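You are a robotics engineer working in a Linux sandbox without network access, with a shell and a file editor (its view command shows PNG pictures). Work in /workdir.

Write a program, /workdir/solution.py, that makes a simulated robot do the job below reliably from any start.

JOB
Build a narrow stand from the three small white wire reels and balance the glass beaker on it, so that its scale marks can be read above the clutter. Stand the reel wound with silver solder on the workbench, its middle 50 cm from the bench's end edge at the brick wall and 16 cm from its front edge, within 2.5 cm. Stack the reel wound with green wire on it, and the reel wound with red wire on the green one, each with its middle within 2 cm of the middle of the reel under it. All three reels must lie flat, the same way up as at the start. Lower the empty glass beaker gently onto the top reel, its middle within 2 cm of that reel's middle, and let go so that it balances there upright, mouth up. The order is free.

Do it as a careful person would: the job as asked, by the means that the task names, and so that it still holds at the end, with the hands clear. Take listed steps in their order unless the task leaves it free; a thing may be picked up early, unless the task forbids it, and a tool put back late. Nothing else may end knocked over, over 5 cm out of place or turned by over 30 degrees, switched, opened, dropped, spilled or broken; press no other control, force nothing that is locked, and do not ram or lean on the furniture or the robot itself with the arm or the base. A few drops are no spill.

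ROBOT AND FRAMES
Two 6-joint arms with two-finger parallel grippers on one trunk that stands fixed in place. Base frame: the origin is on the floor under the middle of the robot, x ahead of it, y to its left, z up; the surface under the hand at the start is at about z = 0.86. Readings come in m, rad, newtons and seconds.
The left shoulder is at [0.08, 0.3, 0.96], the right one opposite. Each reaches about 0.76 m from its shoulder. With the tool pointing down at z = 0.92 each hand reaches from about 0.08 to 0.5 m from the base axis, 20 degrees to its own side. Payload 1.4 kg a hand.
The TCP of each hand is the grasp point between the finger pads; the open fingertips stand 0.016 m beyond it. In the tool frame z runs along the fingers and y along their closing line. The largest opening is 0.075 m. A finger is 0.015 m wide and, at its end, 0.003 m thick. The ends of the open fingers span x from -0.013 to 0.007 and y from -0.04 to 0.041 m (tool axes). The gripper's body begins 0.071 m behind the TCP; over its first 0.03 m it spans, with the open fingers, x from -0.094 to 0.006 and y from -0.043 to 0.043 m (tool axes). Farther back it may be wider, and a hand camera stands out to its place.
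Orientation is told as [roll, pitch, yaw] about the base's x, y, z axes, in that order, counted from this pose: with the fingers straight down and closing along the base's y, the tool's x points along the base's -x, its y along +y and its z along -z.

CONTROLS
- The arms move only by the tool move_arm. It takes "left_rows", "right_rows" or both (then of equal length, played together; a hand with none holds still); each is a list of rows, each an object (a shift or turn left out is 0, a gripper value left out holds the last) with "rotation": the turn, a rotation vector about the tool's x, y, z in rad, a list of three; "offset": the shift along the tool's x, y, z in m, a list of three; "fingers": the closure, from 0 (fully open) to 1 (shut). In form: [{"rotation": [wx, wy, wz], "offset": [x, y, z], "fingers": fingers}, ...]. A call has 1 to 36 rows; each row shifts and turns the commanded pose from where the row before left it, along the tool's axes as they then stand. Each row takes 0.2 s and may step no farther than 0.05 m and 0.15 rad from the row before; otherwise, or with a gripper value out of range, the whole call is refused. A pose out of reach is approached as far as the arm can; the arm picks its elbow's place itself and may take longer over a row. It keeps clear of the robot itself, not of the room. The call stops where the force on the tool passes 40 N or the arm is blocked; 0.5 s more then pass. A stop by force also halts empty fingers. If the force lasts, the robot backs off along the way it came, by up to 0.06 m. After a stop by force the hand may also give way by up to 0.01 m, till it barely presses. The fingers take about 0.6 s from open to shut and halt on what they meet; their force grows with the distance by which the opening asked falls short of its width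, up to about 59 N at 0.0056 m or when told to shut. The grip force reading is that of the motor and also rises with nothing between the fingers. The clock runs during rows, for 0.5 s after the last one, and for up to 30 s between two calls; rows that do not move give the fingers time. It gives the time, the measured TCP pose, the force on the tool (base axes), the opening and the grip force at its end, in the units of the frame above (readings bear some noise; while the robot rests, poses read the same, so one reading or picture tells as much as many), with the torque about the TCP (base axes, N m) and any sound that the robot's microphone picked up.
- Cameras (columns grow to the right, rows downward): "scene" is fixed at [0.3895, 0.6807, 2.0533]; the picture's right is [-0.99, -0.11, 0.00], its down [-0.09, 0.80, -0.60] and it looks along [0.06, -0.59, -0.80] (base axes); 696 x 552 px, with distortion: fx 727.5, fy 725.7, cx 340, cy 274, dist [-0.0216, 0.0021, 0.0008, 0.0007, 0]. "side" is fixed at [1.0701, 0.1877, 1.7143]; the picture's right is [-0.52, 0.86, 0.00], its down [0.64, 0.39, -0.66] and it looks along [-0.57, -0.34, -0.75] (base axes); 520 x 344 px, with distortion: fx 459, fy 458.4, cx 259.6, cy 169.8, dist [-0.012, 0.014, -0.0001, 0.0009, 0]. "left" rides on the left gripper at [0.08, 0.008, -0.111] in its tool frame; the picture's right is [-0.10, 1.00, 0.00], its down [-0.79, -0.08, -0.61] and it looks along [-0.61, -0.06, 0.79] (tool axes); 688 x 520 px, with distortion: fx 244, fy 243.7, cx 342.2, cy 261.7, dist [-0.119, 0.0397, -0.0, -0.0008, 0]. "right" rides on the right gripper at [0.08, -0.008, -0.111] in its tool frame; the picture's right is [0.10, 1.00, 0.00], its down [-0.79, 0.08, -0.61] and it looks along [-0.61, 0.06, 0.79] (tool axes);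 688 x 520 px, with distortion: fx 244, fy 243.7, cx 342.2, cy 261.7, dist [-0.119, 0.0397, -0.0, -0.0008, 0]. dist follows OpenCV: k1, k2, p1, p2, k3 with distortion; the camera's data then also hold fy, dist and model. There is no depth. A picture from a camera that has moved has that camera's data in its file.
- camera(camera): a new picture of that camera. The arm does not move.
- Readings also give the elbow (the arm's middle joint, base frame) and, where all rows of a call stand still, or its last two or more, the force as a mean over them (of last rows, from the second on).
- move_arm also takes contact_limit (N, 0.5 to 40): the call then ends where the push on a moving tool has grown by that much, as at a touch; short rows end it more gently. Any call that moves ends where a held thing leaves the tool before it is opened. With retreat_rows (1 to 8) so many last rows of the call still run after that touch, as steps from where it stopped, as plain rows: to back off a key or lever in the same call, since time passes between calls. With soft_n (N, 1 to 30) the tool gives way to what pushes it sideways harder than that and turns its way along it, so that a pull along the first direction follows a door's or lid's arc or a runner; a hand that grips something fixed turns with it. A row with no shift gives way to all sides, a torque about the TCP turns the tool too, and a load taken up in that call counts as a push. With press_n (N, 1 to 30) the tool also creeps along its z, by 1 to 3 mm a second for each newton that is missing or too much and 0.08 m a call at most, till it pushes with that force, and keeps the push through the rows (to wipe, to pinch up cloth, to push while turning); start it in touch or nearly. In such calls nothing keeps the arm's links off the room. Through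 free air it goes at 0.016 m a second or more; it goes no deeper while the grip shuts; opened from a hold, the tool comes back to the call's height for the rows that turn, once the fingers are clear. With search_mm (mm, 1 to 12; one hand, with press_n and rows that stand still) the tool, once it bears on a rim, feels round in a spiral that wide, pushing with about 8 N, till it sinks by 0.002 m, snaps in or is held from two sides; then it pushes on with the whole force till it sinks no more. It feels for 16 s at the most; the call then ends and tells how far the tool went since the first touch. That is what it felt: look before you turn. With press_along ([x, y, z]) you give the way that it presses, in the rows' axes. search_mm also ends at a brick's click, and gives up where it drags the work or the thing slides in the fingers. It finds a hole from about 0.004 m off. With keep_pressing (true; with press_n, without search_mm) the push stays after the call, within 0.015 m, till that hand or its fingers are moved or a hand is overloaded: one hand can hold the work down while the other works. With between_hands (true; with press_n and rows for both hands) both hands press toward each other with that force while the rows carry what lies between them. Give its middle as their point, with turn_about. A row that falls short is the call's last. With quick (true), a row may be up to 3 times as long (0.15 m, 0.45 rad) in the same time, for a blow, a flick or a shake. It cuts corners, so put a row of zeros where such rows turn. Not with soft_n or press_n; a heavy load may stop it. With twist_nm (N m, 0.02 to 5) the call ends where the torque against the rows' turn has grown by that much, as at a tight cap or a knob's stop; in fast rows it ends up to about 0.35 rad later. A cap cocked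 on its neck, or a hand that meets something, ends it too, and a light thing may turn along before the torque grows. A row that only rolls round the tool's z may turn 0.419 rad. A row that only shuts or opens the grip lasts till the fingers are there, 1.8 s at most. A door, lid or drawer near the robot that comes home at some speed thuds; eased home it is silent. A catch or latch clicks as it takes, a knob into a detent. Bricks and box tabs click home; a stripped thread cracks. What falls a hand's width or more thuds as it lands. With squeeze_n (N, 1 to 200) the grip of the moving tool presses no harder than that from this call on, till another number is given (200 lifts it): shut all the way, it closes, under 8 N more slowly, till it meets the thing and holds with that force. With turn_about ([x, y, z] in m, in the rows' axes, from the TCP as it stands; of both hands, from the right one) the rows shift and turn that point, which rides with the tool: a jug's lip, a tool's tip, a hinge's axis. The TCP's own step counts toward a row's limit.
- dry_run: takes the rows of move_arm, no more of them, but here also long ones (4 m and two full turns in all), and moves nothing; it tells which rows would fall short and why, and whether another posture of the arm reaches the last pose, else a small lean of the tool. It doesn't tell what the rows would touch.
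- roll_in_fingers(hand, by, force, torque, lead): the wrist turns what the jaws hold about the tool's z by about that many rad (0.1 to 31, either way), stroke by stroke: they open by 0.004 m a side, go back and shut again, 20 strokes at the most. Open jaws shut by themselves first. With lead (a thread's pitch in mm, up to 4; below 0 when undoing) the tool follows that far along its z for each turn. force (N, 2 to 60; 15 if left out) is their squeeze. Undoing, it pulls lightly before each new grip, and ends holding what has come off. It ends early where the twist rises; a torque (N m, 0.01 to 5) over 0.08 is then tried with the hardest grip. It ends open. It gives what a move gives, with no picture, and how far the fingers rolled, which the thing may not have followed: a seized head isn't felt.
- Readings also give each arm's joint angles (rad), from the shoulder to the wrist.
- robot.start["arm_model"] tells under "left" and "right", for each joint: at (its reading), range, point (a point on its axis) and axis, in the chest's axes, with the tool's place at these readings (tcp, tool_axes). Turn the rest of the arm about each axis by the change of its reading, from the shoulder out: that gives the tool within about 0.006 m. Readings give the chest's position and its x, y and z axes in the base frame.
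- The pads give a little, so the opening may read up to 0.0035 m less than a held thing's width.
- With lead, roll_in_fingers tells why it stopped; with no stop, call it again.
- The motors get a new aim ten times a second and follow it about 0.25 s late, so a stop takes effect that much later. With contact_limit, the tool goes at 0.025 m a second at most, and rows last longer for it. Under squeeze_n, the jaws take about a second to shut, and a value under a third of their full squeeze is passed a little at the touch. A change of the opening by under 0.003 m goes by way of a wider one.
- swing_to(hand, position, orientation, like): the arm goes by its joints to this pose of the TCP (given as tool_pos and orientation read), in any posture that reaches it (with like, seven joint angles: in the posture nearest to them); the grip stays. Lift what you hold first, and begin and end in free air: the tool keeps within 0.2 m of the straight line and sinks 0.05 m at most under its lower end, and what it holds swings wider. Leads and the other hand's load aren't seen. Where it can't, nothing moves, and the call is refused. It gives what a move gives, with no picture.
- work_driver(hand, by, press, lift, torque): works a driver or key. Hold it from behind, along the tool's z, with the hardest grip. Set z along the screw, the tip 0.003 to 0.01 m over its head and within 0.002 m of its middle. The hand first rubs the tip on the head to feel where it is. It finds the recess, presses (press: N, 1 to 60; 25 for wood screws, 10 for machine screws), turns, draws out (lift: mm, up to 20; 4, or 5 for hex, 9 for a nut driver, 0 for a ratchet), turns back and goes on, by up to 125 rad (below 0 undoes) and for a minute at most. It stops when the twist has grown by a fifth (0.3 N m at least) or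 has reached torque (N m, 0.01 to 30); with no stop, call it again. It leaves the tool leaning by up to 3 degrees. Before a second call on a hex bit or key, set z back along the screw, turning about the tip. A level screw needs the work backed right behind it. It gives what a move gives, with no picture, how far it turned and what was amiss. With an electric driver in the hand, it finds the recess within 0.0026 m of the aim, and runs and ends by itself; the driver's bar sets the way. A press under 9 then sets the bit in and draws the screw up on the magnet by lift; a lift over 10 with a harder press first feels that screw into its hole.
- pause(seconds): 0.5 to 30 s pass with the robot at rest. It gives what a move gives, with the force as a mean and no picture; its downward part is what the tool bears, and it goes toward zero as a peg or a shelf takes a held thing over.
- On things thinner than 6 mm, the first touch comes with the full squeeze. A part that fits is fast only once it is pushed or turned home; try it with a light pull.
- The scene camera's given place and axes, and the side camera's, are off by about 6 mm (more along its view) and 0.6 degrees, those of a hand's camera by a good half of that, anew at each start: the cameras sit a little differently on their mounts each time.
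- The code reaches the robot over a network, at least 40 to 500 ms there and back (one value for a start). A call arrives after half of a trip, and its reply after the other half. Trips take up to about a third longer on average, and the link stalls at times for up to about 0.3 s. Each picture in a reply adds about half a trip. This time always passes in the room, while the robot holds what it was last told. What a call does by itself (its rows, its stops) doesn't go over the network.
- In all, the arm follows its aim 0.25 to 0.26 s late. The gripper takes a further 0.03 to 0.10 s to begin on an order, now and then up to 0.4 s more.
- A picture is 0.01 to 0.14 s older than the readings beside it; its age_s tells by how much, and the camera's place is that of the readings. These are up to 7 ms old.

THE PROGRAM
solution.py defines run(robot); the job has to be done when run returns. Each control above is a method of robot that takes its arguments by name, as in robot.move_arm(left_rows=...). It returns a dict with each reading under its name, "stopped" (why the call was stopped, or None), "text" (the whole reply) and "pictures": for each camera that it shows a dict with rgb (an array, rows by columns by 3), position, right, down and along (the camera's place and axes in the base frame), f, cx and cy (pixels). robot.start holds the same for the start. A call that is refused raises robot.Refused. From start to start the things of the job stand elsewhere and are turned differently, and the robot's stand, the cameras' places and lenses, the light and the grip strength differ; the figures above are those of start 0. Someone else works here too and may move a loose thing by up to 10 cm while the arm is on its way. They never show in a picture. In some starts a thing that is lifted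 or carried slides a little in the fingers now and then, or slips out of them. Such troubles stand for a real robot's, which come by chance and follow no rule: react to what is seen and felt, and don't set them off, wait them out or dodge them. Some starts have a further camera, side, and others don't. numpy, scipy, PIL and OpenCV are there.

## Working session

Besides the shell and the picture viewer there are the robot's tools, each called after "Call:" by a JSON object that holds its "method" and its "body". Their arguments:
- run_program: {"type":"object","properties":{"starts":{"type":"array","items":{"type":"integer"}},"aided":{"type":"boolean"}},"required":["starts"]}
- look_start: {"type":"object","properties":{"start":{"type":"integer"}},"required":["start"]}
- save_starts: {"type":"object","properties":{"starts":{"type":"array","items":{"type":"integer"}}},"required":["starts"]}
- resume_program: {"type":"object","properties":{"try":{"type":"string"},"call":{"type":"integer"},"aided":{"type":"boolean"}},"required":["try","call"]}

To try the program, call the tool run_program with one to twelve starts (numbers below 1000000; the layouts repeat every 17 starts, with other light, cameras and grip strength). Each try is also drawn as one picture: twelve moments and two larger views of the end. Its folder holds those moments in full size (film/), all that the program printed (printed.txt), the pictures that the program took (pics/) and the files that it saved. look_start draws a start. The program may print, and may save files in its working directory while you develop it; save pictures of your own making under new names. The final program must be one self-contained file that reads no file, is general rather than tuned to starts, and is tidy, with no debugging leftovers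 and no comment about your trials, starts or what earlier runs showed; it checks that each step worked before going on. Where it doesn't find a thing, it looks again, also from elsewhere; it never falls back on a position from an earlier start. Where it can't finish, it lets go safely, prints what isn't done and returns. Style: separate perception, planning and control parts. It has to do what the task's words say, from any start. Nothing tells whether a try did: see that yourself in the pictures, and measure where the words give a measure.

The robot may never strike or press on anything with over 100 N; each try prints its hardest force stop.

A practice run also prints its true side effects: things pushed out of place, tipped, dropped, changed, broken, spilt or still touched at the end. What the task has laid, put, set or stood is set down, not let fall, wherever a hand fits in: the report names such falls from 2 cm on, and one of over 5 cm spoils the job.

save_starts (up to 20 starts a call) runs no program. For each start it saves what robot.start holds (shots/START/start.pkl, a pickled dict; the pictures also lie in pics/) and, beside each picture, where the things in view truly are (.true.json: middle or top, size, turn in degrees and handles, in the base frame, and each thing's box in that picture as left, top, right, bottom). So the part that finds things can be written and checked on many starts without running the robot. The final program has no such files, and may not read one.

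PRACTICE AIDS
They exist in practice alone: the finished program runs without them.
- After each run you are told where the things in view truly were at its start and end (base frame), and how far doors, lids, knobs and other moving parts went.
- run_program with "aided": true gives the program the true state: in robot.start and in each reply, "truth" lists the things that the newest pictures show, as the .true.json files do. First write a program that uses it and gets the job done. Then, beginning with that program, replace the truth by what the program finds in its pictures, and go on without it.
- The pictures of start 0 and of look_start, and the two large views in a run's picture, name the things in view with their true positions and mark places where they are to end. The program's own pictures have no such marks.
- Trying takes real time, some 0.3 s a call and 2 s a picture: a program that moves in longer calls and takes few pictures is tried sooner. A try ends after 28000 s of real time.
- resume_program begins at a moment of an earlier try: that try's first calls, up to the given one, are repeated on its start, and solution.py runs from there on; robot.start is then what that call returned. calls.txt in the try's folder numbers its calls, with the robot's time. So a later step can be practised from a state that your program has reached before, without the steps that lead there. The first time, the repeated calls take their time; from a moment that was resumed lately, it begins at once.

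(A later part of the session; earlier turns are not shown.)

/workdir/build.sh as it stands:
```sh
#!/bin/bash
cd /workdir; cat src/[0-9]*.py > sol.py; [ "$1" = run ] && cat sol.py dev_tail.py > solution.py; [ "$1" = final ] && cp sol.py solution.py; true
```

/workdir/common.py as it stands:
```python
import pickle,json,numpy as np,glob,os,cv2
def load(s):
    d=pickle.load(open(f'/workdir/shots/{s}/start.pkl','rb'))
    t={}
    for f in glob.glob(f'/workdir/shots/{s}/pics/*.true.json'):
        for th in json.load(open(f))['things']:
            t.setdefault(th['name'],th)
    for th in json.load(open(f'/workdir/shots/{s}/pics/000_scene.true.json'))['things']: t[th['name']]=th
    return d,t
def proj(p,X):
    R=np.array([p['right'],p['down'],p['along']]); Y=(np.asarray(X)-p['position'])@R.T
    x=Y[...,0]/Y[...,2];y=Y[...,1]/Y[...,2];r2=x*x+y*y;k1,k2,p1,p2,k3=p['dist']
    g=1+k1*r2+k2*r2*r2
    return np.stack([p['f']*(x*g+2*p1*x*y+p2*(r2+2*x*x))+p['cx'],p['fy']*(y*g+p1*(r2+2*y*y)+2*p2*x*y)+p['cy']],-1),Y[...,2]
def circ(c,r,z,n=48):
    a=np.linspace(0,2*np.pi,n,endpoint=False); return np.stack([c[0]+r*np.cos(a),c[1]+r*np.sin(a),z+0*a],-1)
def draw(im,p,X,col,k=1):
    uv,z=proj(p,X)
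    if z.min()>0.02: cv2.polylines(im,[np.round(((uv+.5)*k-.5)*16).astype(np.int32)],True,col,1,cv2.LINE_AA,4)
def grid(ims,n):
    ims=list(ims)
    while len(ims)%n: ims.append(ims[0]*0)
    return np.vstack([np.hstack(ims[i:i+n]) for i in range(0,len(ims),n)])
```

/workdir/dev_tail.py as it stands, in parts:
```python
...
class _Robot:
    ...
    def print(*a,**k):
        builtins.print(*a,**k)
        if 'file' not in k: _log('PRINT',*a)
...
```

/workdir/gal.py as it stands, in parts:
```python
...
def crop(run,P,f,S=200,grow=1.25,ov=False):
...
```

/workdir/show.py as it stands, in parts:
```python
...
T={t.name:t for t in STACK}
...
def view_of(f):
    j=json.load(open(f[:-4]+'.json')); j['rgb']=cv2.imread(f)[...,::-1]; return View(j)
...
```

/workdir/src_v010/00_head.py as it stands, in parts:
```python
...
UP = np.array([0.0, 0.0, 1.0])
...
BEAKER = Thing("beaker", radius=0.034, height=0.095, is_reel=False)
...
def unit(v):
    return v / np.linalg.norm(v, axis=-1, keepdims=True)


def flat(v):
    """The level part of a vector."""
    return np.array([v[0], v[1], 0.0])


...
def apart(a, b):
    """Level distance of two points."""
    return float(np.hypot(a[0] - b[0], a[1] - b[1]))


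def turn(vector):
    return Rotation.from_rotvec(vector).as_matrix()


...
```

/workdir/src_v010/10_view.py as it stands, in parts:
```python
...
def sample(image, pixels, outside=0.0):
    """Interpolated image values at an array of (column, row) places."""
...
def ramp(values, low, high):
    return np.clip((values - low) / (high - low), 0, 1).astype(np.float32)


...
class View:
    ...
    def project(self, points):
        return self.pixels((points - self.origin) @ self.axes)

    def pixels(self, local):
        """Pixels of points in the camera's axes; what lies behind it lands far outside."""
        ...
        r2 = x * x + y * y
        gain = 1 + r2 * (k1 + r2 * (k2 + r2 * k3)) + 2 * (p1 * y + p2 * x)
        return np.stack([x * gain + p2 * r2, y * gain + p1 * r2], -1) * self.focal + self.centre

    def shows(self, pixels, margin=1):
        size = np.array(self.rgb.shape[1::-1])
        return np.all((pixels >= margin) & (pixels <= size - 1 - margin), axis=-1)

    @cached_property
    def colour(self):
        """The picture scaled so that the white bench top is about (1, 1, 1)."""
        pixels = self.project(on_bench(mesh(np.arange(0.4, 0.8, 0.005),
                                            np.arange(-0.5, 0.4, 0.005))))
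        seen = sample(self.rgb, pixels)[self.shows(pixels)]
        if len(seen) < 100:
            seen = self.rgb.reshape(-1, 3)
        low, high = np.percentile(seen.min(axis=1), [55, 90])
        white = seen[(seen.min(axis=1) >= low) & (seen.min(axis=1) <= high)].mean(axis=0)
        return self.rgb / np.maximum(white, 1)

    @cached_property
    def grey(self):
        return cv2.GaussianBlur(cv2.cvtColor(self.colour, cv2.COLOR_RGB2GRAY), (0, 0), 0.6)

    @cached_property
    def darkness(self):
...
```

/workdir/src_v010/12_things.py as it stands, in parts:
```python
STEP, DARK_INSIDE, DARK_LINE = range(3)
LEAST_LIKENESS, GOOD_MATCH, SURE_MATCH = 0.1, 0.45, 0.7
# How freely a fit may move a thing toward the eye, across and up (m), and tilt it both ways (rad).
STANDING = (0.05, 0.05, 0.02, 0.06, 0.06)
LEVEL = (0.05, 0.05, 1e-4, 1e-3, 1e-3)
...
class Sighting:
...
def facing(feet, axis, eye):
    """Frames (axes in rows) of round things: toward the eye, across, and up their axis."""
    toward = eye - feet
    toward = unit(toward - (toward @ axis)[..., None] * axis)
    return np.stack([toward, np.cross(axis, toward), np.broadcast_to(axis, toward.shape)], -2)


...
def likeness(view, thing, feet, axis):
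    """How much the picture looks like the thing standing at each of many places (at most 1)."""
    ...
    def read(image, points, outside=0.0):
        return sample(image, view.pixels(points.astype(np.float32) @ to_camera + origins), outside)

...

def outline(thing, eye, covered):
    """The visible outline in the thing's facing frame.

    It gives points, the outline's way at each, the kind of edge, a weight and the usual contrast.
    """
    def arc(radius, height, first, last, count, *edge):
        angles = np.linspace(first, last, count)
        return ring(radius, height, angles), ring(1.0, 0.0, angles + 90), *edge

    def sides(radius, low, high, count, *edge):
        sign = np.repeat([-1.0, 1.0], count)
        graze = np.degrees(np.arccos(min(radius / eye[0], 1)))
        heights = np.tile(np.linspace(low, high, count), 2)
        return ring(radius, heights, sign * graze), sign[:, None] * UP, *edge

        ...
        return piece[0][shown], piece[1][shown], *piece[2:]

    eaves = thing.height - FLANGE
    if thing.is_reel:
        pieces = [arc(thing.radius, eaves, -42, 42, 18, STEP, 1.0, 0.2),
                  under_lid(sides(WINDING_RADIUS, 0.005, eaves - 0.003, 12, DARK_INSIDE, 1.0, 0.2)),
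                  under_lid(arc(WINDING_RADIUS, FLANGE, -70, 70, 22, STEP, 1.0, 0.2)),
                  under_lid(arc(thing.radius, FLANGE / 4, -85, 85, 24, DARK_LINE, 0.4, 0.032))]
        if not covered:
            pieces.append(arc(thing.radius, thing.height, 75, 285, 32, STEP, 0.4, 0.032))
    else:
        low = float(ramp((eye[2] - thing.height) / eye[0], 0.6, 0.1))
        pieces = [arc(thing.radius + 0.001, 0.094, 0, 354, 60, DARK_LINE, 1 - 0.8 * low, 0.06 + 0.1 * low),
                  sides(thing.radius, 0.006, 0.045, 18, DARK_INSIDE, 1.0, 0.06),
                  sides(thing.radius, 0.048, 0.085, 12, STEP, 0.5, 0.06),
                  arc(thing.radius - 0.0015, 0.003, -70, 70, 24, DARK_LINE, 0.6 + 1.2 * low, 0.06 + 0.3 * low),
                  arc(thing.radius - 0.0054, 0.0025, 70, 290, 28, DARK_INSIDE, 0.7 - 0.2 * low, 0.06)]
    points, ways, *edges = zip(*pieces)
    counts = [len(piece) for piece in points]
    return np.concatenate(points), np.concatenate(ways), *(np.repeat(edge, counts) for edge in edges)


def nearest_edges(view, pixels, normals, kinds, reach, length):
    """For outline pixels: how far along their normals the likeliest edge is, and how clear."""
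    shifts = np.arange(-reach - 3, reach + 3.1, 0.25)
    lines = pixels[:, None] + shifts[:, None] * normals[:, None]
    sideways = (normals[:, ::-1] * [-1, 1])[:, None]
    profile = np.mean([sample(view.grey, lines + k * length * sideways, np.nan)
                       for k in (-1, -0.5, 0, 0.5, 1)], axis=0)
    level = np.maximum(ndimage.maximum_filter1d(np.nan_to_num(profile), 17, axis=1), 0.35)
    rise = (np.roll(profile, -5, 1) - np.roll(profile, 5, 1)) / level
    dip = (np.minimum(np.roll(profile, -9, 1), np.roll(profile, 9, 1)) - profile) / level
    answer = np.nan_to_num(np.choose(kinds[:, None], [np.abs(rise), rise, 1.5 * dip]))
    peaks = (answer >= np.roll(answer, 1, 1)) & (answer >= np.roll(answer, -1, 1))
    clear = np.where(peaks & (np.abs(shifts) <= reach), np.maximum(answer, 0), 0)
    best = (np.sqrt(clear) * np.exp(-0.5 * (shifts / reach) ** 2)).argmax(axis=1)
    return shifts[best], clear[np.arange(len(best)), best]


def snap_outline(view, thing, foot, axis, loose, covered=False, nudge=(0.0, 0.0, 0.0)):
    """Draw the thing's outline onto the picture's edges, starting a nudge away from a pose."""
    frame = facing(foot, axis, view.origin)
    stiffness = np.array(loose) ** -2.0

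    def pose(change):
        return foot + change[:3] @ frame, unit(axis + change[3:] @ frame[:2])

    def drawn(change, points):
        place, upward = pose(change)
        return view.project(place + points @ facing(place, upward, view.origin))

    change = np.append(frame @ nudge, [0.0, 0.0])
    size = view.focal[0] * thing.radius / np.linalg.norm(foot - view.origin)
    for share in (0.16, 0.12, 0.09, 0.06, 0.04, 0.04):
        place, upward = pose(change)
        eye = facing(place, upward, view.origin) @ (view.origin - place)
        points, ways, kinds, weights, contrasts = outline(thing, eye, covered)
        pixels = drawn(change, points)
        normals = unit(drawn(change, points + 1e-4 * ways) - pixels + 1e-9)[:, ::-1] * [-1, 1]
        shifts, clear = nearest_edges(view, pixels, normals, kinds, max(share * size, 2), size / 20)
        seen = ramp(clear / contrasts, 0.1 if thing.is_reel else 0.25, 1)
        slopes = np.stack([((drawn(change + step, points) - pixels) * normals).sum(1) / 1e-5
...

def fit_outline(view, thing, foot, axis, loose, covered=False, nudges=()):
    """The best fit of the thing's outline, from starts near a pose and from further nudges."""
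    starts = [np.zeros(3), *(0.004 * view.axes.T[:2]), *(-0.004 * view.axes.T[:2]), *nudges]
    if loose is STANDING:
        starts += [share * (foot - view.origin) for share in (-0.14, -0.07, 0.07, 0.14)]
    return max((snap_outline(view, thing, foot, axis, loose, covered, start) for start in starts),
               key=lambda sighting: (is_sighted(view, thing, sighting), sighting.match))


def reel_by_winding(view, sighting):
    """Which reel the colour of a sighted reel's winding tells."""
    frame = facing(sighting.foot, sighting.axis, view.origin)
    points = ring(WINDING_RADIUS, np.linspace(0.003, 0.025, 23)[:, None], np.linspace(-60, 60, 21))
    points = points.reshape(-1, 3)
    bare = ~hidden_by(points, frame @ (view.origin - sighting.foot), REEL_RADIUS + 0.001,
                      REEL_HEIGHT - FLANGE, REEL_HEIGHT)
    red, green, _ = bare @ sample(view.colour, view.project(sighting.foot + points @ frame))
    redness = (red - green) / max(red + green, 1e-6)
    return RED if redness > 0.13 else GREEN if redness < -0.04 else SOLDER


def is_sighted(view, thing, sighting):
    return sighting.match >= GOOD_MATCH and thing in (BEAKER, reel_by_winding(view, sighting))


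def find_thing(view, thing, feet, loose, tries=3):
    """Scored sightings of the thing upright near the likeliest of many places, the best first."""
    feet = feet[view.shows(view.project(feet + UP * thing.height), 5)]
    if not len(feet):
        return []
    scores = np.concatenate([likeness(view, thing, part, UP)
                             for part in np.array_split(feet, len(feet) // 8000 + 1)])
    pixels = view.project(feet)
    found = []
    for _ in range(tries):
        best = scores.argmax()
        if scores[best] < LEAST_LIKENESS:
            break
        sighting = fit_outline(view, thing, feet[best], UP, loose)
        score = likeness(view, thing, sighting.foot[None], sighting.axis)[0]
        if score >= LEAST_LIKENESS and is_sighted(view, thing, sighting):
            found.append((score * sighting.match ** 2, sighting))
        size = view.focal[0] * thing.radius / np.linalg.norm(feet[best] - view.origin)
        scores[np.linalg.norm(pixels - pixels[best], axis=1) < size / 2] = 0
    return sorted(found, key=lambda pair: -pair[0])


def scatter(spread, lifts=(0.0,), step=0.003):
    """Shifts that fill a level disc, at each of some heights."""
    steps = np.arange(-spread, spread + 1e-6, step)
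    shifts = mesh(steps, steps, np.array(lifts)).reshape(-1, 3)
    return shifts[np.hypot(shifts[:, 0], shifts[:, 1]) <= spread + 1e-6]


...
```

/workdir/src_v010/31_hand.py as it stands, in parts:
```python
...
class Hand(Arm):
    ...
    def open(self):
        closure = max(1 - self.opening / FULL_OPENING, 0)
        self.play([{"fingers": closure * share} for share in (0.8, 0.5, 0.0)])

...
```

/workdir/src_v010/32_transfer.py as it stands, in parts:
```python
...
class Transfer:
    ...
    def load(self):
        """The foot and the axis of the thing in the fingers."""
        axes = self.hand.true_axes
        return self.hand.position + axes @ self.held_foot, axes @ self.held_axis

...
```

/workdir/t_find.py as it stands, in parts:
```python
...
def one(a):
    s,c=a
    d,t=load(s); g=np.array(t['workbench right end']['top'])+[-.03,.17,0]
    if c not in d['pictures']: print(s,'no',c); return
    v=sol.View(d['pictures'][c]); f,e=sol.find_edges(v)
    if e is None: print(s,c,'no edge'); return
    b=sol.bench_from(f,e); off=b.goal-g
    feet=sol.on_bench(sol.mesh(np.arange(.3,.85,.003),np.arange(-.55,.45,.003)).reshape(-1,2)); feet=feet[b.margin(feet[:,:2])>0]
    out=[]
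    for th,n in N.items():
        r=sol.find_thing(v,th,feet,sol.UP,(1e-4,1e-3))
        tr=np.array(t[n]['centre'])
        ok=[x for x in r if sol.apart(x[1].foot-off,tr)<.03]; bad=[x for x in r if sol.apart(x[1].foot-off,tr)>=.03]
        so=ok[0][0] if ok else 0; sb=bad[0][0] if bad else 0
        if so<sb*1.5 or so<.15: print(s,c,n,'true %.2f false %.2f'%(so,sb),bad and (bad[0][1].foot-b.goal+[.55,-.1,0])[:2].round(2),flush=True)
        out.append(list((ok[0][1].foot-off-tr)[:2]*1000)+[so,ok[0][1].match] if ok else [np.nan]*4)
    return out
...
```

View /workdir/pics/show.png

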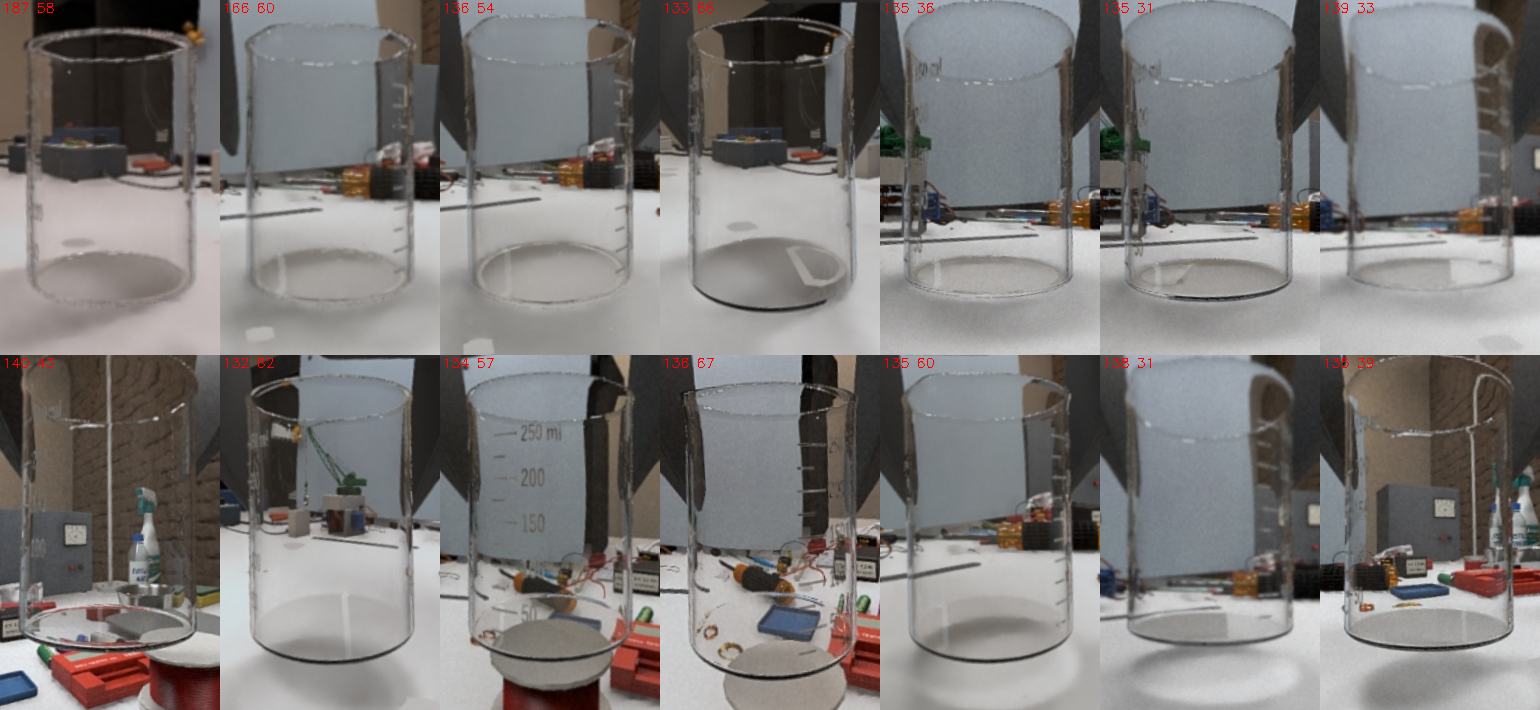

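```bash
cd /workdir; export OMP_NUM_THREADS=1 OPENBLAS_NUM_THREADS=1; python - <<'E'
import re
def sub(f,a,b,n=1):
    s=open(f).read(); assert s.count(a)>=1,(f,a); open(f,'w').write(s.replace(a,b) if n==0 else s.replace(a,b,n))
f='src/10_view.py'
sub(f,'''    @cached_property
    def tint(self):''','''    @cached_property
    def grain(self):
        """The doubled angle of the edges' normals, as a vector that is short where they are faint."""
        dy, dx = np.gradient(np.log(self.grey + 0.2))
        squares = cv2.GaussianBlur(np.dstack([dx * dx - dy * dy, 2 * dx * dy, dx * dx + dy * dy]),
                                   (0, 0), 0.8)
        return squares[..., :2] / (squares[..., 2:] + 1e-4)

    @cached_property
    def tint(self):''')
f='src/12_things.py'
s=open(f).read()
s=s.replace('STEP, DARK_INSIDE, DARK_LINE = range(3)','STEP, DARK_INSIDE, DARK_LINE, LINE = range(4)')
s=s.replace('STANDING = (0.05, 0.05, 0.02, 0.06, 0.06)','STANDING = (0.05, 0.05, 0.012, 0.06, 0.06)')
s=s.replace('def outline(thing, eye, covered):','def outline(thing, eye, plain):').replace('        if not covered:\n','        if plain:\n')
s=s.replace('''    It gives points, the outline's way at each, the kind of edge, a weight and the usual contrast.
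''','''    A plain reel has its top in view; a plain beaker stands on the bench itself.
    It gives points, the outline's way at each, the kind of edge, a weight and the usual contrast.
''')
a=s.index('        low = float(ramp('); b=s.index('    points, ways, *edges = zip(*pieces)')
s=s[:a]+'''        steep = eye[2] - thing.height > 0.3 * eye[0]
        rim = (DARK_LINE, 1.0, 0.08) if steep and plain else (LINE, 0.5, 0.1)
        base = (DARK_LINE, 0.6, 0.05) if plain else (DARK_LINE, 1.8, 0.3)
        pieces = [arc(thing.radius + 0.001, 0.094, 0, 354, 60, *rim),
                  sides(thing.radius, 0.006, 0.045, 18, DARK_INSIDE, 1.0, 0.06),
                  sides(thing.radius, 0.048, 0.085, 12, STEP, 0.5, 0.06),
                  arc(thing.radius - 0.0015, 0.003, -70, 70, 24, *base),
                  arc(thing.radius - 0.0054, 0.0025, 70, 290, 28, DARK_INSIDE, 0.3 + 0.5 * plain, 0.06)]
'''+s[b:]
s=s.replace('''    dip = (np.minimum(np.roll(profile, -9, 1), np.roll(profile, 9, 1)) - profile) / level
    answer = np.nan_to_num(np.choose(kinds[:, None], [np.abs(rise), rise, 1.5 * dip]))''','''    flanks = 1.5 * (np.array([np.roll(profile, -9, 1), np.roll(profile, 9, 1)]) - profile) / level
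    dip, ridge = flanks.min(axis=0), -flanks.max(axis=0)
    answer = np.nan_to_num(np.choose(kinds[:, None], [np.abs(rise), rise, dip, np.maximum(dip, ridge)]))''')
s=s.replace('def snap_outline(view, thing, foot, axis, loose, covered=False, nudge','def snap_outline(view, thing, foot, axis, loose, plain=True, nudge').replace('outline(thing, eye, covered)','outline(thing, eye, plain)')
s=s.replace('''    size = view.focal[0] * thing.radius / np.linalg.norm(foot - view.origin)
    for share in (0.16, 0.12, 0.09, 0.06, 0.04, 0.04):''','''    size = view.pixels_of(thing.radius, foot + nudge)
    for share in (0.12, 0.09, 0.06, 0.04, 0.04):''')
a=s.index('def fit_outline('); b=s.index('def reel_by_winding')
s=s[:a]+'''def alignment(view, thing, foot, axis, plain, shifts):
    """How well the picture's edges run along the outline, for each of many shifts of the thing."""
    frame = facing(foot, axis, view.origin)
    points, ways, _, weights, _ = outline(thing, frame @ (view.origin - foot), plain)
    points = foot + points @ frame
    x, y = unit(view.project(points + 1e-4 * ways @ frame) - view.project(points) + 1e-9).T
    wanted = np.stack([y * y - x * x, -2 * x * y], -1) * weights[:, None] / weights.sum()
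    local = np.float32((points - view.origin) @ view.axes) + np.float32(shifts @ view.axes)[:, None]
    return np.einsum("npk,pk->n", sample(view.grain, view.pixels(local)), wanted)


def peaks(scores, places, spacing, count):
    """The indices of the best scores whose places lie some way apart."""
    scores = scores.copy()
    for _ in range(count):
        best = scores.argmax()
        if np.isfinite(scores[best]):
            yield best
        scores[np.linalg.norm(places - places[best], axis=1) < spacing[best]] = -np.inf


def sight_shifts(view, foot, spread):
    """Shifts that fill a disc across the line of sight, at several depths."""
    ray = foot - view.origin
    across = unit(np.cross(ray, UP))
    shifts = scatter(spread, step=view.pixels_of(0.4, foot) ** -1 * 1.0) @ [across, np.cross(unit(ray), across), ray]
    scales = np.exp(np.linspace(-0.2, 0.2, 11))[:, None, None]
    return (scales * (ray + shifts) - ray).reshape(-1, 3)


def fit_outline(view, thing, foot, axis, loose, shifts, plain=True):
    """The best fit of the thing's outline, from a pose and from the likeliest of many shifts."""
    def strain(shift):
        return 0.03 * (shift[..., 2] / loose[2]) ** 2 * (loose is STANDING)

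    scores = alignment(view, thing, foot, axis, plain, shifts) - strain(shifts)
    sizes = view.pixels_of(thing.radius, foot + shifts)
    likeliest = peaks(scores, np.column_stack([view.project(foot + shifts), 2 * sizes]), 2 + sizes / 15, 8)
    return max((snap_outline(view, thing, foot, axis, loose, plain, start)
                for start in (np.zeros(3), *shifts[list(likeliest)])),
               key=lambda fit: (is_sighted(view, thing, fit), fit.match - strain(fit.foot - foot)))


'''+s[b:]
a=s.index('def find_thing('); b=s.index('def scatter(')
s=s[:a]+'''def find_thing(view, thing, feet, loose, tries=4):
    """Scored sightings of the thing upright near the likeliest of many places, the best first."""
    level = feet[:, 2].mean()
    feet = feet[view.shows(view.project(feet + UP * thing.height), 5)]
    if not len(feet):
        return []
    scores = np.concatenate([likeness(view, thing, part, UP)
                             for part in np.array_split(feet, len(feet) // 8000 + 1)])
    scores[scores < LEAST_LIKENESS] = -np.inf
    found = []
    for best in peaks(scores, view.project(feet), view.pixels_of(thing.radius / 2, feet), tries):
        ray = feet[best] - view.origin
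        foot = view.origin + ray * (level - view.origin[2]) / ray[2]
        shifts = sight_shifts(view, foot, 0.014) if loose is STANDING else scatter(0.012, step=0.002)
        sighting = fit_outline(view, thing, foot, UP, loose, shifts)
        score = likeness(view, thing, sighting.foot[None], sighting.axis)[0]
        if score >= LEAST_LIKENESS and is_sighted(view, thing, sighting):
            found.append((score * sighting.match ** 2, sighting))
    return sorted(found, key=lambda pair: -pair[0])


'''+s[b:]
s=s.replace('''    steps = np.arange(-spread, spread + 1e-6, step)
''','''    steps = step * np.arange(-int(spread / step), int(spread / step) + 1)
''')
s=s.replace('''    shifts = scatter(spread, step=view.pixels_of(0.4, foot) ** -1 * 1.0) @ [across, np.cross(unit(ray), across), ray]
''','''    step = 2.5 * np.linalg.norm(ray) / view.focal[0]
    shifts = scatter(spread, step=step) @ [across, np.cross(unit(ray), across), ray]
''')
open(f,'w').write(s)
sub('src/10_view.py','''    def shows(self''','''    def pixels_of(self, length, points):
        """How large a length appears at the distance of points."""
        return self.focal[0] * length / np.linalg.norm(points - self.origin, axis=-1)

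    def shows(self''')
E
./build.sh; cat > t_fit.py <<'E'
from show import *
import time
S=pickle.load(open('set.pkl','rb'))
def vw(s):
    v=view_of(s['file']); v.origin,v.axes=s['origin'].copy(),s['axes']; return v
def one(i):
    s=S[i]; rs=np.random.RandomState(i); v=vw(s); th=T[s['name']]; ref=s['true']+s['e']
    R=turn(rs.randn(3)*.03); v.origin=ref+R@(v.origin-ref); v.axes=R@v.axes
    p=ref+rs.uniform(-1,1,3)*[.008,.008,.006]
    plain=(not s['covered']) if th.is_reel else s['true'][2]<.862
    r=fit_outline(v,th,p,UP,STANDING,sight_shifts(v,p,.018),plain)
    e=R.T@(r.foot-ref)
    # a fit where the thing is not
    q=ref+np.cross(UP,unit(flat(ref-v.origin)))*rs.choice([-1,1])*rs.uniform(.05,.09)
    w=fit_outline(v,th,q,UP,STANDING,sight_shifts(v,q,.012),plain)
    wm=w.match*(th in (BEAKER,reel_by_winding(v,w)))*(apart(w.foot,ref)>.02)
    return i,r.match,np.linalg.norm(e),wm,plain,np.linalg.norm(ref-v.origin),np.degrees(np.arccos(min((R.T@r.axis)[2],1)))
if __name__=='__main__':
    from multiprocessing import Pool
    I=[i for i,s in enumerate(S) if not s['held'] and s['tilt']<3 and s['name'][0] in sys.argv[1] and np.linalg.norm(s['true']-s['origin'])<.33]
    t0=time.time()
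    with Pool(2) as p: R=np.array(p.map(one,I))
    print(len(I),time.time()-t0); np.set_printoptions(suppress=True,precision=2)
    for n in T:
        for pl in (1,0):
            r=R[[S[int(i)]['name']==n and p==pl for i,p in R[:,[0,4]]]]
            if len(r):
                print(n,pl,len(r),'match',np.percentile(r[:,1],[0,5,50]),'err',np.percentile(r[:,2]*1000,[50,95,100]),'false',np.percentile(r[:,3],[50,95,100]),'tilt',np.percentile(r[:,6],[50,95]))
                print('   ',[(S[int(x[0])]['run'][6:],S[int(x[0])]['n'],round(float(x[1]),2),round(x[2]*1000)) for x in r if x[2]>.014 or x[1]<(.65 if n!='beaker' else .5)])
E
python t_fit.py sgrb
```

```text
440 67.60751962661743
solder reel 1 76 match [0.32 0.66 0.84] err [ 3.34 13.16 25.44] false [0.11 0.34 0.48] tilt [0.84 4.29]
    [('09_start6', 17, 0.74, 16), ('10_start12', 17, 0.45, 20), ('10_start3', 36, 0.32, 25), ('10_start3', 58, 0.35, 5), ('10_start6', 18, 0.73, 16)]
solder reel 0 46 match [0.7  0.71 0.83] err [ 3.36 10.77 20.72] false [0.06 0.21 0.23] tilt [0.77 4.52]
    [('10_start12', 236, 0.75, 14), ('10_start6', 314, 0.7, 21)]
green reel 1 67 match [0.78 0.8  0.91] err [ 2.37  8.26 13.27] false [0. 0. 0.] tilt [0.53 2.24]
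    []
green reel 0 35 match [0.55 0.82 0.87] err [ 3.4  15.29 18.82] false [0. 0. 0.] tilt [0.63 2.8 ]
    [('10_start6', 309, 0.82, 16), ('10_start6', 314, 0.55, 19), ('10_start6', 351, 0.82, 15)]
red reel 1 83 match [0.73 0.76 0.89] err [ 2.11 12.77 21.09] false [0.   0.   0.32] tilt [0.46 2.87]
    [('09_start6', 22, 0.79, 14), ('10_start12', 32, 0.81, 18), ('10_start16', 18, 0.89, 15), ('10_start6', 316, 0.82, 21)]
red reel 0 31 match [0.81 0.82 0.89] err [ 4.1  11.48 13.53] false [0.   0.52 0.56] tilt [0.44 4.2 ]
    []
beaker 1 100 match [0.46 0.6  0.71] err [ 2.41  6.43 14.01] false [0.27 0.44 0.48] tilt [1.04 3.31]
    [('09_start4', 180, 0.46, 14)]
beaker 0 2 match [0.58 0.58 0.59] err [ 7.85 10.82 11.15] false [0.29 0.34 0.34] tilt [3.32 4.32]
    []
```

```bash
cd /workdir; export OMP_NUM_THREADS=1 OPENBLAS_NUM_THREADS=1; sed -i 's/r=sol.find_thing(v,th,feet,sol.UP,(1e-4,1e-3))/r=sol.find_thing(v,th,sol.WORK_AREA,sol.LEVEL)/' t_find.py; cat >> t_find.py <<'E'
    print('match pct',np.nanpercentile(R[:,:,3],[0,5,15,50],axis=0))
E
python t_find.py scene side 2>&1 | tail -70
```

```text
 [-0.15  0.74  0.38  0.72  2.1   9.69  5.99 19.93  0.1   0.47]
 [-0.19  0.07  0.33  0.69  2.86 10.08  7.09 20.45  0.14  0.46]]
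match pct [[0.52 0.64 0.47 0.46]
 [0.57 0.71 0.61 0.53]
 [0.61 0.72 0.67 0.61]
 [0.68 0.78 0.73 0.7 ]]
1 side solder reel true 0.14 false 0.00 []
9 side solder reel true 0.16 false 0.12 [0.74 0.32]
4 side solder reel true 0.00 false 0.10 [0.73 0.42]
12 side solder reel true 0.11 false 0.06 [0.82 0.09]
13 side solder reel true 0.10 false 0.08 [0.54 0.13]
6 side solder reel true 0.15 false 0.14 [ 0.5  -0.27]
14 side solder reel true 0.12 false 0.00 []
6 side green wire reel true 0.00 false 0.00 []
7 side solder reel true 0.11 false 0.26 [ 0.5  -0.25]
15 side solder reel true 0.12 false 0.00 []
7 side green wire reel true 0.00 false 0.00 []
17 side solder reel true 0.15 false 0.11 [0.74 0.33]
18 side solder reel true 0.14 false 0.00 []
18 side green wire reel true 0.00 false 0.00 []
27 side solder reel true 0.12 false 0.00 []
19 side solder reel true 0.12 false 0.05 [0.53 0.23]
27 side red wire reel true 0.00 false 0.00 []
20 side solder reel true 0.12 false 0.00 []
21 side solder reel true 0.10 false 0.00 []
29 side red wire reel true 0.00 false 0.00 []
30 side solder reel true 0.12 false 0.00 []
30 side lab beaker true 0.14 false 0.00 []
23 side solder reel true 0.08 false 0.05 [0.52 0.29]
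31 side solder reel true 0.12 false 0.00 []
23 side lab beaker true 0.14 false 0.00 []
32 side solder reel true 0.07 false 0.10 [0.69 0.15]
32 side red wire reel true 0.00 false 0.00 []
33 side lab beaker true 0.15 false 0.00 []
1005 side solder reel true 0.06 false 0.04 [ 0.49 -0.2 ]
34 side solder reel true 0.07 false 0.04 [ 0.63 -0.3 ]
1005 side green wire reel true 0.00 false 0.09 [ 0.79 -0.1 ]
34 side green wire reel true 0.00 false 0.00 []
1005 side lab beaker true 0.14 false 0.00 []
1007 side solder reel true 0.12 false 0.04 [0.49 0.09]
1007 side red wire reel true 0.00 false 0.00 []
36 side solder reel true 0.13 false 0.12 [0.73 0.43]
36 side red wire reel true 0.00 false 0.00 []
1008 side solder reel true 0.11 false 0.00 []
1009 side solder reel true 0.09 false 0.10 [0.74 0.32]
1001 side solder reel true 0.09 false 0.00 []
1010 side solder reel true 0.10 false 0.21 [0.49 0.12]
1002 side solder reel true 0.08 false 0.08 [ 0.49 -0.25]
1010 side red wire reel true 0.00 false 0.00 []
1011 side solder reel true 0.07 false 0.00 []
1011 side green wire reel true 0.00 false 0.00 []
1019 side solder reel true 0.00 false 0.00 []
1019 side lab beaker true 0.00 false 0.00 []
1013 side solder reel true 0.00 false 0.07 [0.75 0.34]
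1013 side lab beaker true 0.13 false 0.00 []
1015 side solder reel true 0.14 false 0.09 [0.74 0.31]
1015 side lab beaker true 0.13 false 0.00 []
1016 side solder reel true 0.13 false 0.09 [0.54 0.12]
1017 side solder reel true 0.07 false 0.07 [0.82 0.42]
1017 side green wire reel true 0.00 false 0.14 [ 0.8 -0.1]
1018 side solder reel true 0.10 false 0.05 [0.6  0.26]
side 117.747807264328 57
[[-0.07  0.89  0.16  0.67  1.81  2.14  4.13  6.4   0.06  0.52]
 [-0.13  0.51  0.42  0.76  1.49  2.15  3.42  4.68  0.21  0.68]
 [-0.53  0.79  0.33  0.71  1.24  4.05  3.54 13.71  0.21  0.61]
 [-0.65 -0.12  0.25  0.68  2.05  4.59  5.33 11.83  0.13  0.51]]
match pct [[0.52 0.68 0.61 0.51]
 [0.55 0.7  0.62 0.57]
 [0.61 0.73 0.66 0.63]
 [0.67 0.76 0.71 0.69]]
```

```bash
cd /workdir; export OMP_NUM_THREADS=1 OPENBLAS_NUM_THREADS=1; for t in 0.03 0.018; do sed -i "s/^STANDING = .*/STANDING = (0.05, 0.05, 0.012, $t, $t)/" src/12_things.py; ./build.sh; python t_fit.py sgrb; done
```

```text
440 64.55096077919006
solder reel 1 76 match [0.3  0.66 0.84] err [ 3.39 13.   31.36] false [0.11 0.33 0.45] tilt [0.88 3.35]
    [('09_start6', 17, 0.73, 16), ('10_start12', 17, 0.41, 20), ('10_start3', 36, 0.3, 31), ('10_start3', 58, 0.35, 5), ('10_start6', 18, 0.72, 16), ('10_start6', 46, 0.65, 11)]
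solder reel 0 46 match [0.68 0.7  0.83] err [ 3.5  11.64 21.46] false [0.06 0.2  0.23] tilt [0.81 3.23]
    [('10_start12', 236, 0.74, 15), ('10_start6', 314, 0.69, 21)]
green reel 1 67 match [0.78 0.8  0.91] err [ 2.41  8.12 13.22] false [0. 0. 0.] tilt [0.57 1.92]
    []
green reel 0 35 match [0.71 0.78 0.86] err [ 3.44 15.49 20.72] false [0. 0. 0.] tilt [0.76 2.44]
    [('10_start6', 309, 0.79, 18), ('10_start6', 314, 0.75, 21), ('10_start6', 351, 0.82, 15)]
red reel 1 83 match [0.7  0.75 0.89] err [ 2.12 13.24 20.45] false [0.   0.   0.33] tilt [0.56 1.96]
    [('09_start6', 22, 0.78, 14), ('10_start12', 32, 0.7, 18), ('10_start16', 18, 0.88, 15), ('10_start6', 316, 0.75, 20)]
red reel 0 31 match [0.8  0.81 0.89] err [ 4.1  11.24 12.89] false [0.   0.51 0.56] tilt [0.5  2.67]
    []
beaker 1 100 match [0.46 0.6  0.71] err [ 2.48  6.45 14.  ] false [0.27 0.41 0.48] tilt [0.96 3.09]
    [('09_start4', 180, 0.46, 14)]
beaker 0 2 match [0.56 0.56 0.58] err [ 8.8  12.73 13.17] false [0.29 0.34 0.35] tilt [3.12 4.25]
    []
440 90.21228528022766
solder reel 1 76 match [0.3  0.63 0.83] err [ 3.29 13.16 27.51] false [0.11 0.32 0.45] tilt [1.12 3.06]
    [('09_start4', 27, 0.62, 11), ('09_start4', 35, 0.64, 8), ('09_start6', 17, 0.7, 16), ('10_start12', 17, 0.39, 21), ('10_start3', 36, 0.3, 28), ('10_start3', 58, 0.34, 4), ('10_start6', 18, 0.69, 16), ('10_start6', 46, 0.63, 11)]
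solder reel 0 46 match [0.6  0.69 0.82] err [ 3.59 15.52 22.  ] false [0.06 0.19 0.25] tilt [1.22 2.97]
    [('10_start12', 236, 0.71, 17), ('10_start6', 309, 0.6, 18), ('10_start6', 314, 0.68, 22)]
green reel 1 67 match [0.77 0.79 0.89] err [ 2.45  7.99 13.19] false [0. 0. 0.] tilt [0.67 2.22]
    []
green reel 0 35 match [0.58 0.71 0.86] err [ 3.39 16.77 23.71] false [0. 0. 0.] tilt [0.9  3.13]
    [('10_start6', 192, 0.58, 5), ('10_start6', 309, 0.74, 22), ('10_start6', 314, 0.67, 24), ('10_start6', 351, 0.8, 15)]
red reel 1 83 match [0.68 0.72 0.89] err [ 2.42 13.51 20.38] false [0.   0.   0.32] tilt [0.78 2.12]
    [('09_start6', 22, 0.72, 17), ('10_start12', 32, 0.68, 18), ('10_start16', 18, 0.79, 14), ('10_start6', 316, 0.68, 20)]
red reel 0 31 match [0.77 0.79 0.88] err [ 4.15 11.38 13.51] false [0.   0.5  0.54] tilt [0.78 2.2 ]
    []
beaker 1 100 match [0.43 0.58 0.71] err [ 2.43  6.36 14.05] false [0.26 0.4  0.48] tilt [0.88 2.98]
    [('09_start4', 180, 0.43, 14)]
beaker 0 2 match [0.53 0.53 0.56] err [6.81 9.37 9.66] false [0.28 0.34 0.35] tilt [2.09 3.03]
    []
```

```bash
cd /workdir; export OMP_NUM_THREADS=1 OPENBLAS_NUM_THREADS=1; sed -i "s/^STANDING = .*/STANDING = (0.05, 0.05, 0.012, 0.03, 0.03)/" src/12_things.py; ./build.sh; cat > t_one.py <<'E'
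from t_fit import *
from gal import crop
ims=[]
for run,n,nm in eval(sys.argv[1]):
    s=[s for s in S if s['run'].endswith(run) and s['n']==n and s['name'][0]==nm][0]
    v=vw(s); th=T[s['name']]; p=s['true']+s['e']; plain=(not s['covered']) if th.is_reel else s['true'][2]<.862
    r=fit_outline(v,th,p,UP,STANDING,sight_shifts(v,p,.03),plain)
    print(run,n,r.match,((r.foot-s['true'])*1000).round(),(s['e']*1000).round(),np.degrees(r.axis[:2]).round(1))
    ims.append(crop(s['run'],{n:s['file']},(n,0,v.origin,v.axes,th.name,0,0,0,plain,r.foot,r.axis,r.match),S=260,grow=1.7,ov=True))
cv2.imwrite('pics/show.png',grid(ims,6))
E
python t_one.py "[('10_start12',17,'s'),('10_start6',314,'s'),('10_start6',309,'g'),('10_start6',316,'r'),('09_start4',180,'b'),('10_start6',46,'s')]"
```

```text
10_start12 17 0.4140373540620735 [ 20. -11. -12.] [ 6.  3. -6.] [-0.2  1.2]
10_start6 314 0.6994217318959187 [-14.   4.   9.] [ 4. 13. 13.] [-0.5 -0.3]
10_start6 309 0.7999440093906663 [-10.   5.  10.] [ 4. 13. 13.] [2.8 0.6]
10_start6 316 0.7961062519941801 [-13.  14.   3.] [ 4. 13. 15.] [4.7 1. ]
09_start4 180 0.5288519959670464 [11. -4. -8.] [ 9. -4. -7.] [-1.9  0.7]
10_start6 46 0.6478347885025536 [-2.  6.  6.] [ 5.  2. 13.] [ 2.8 -0.5]
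```

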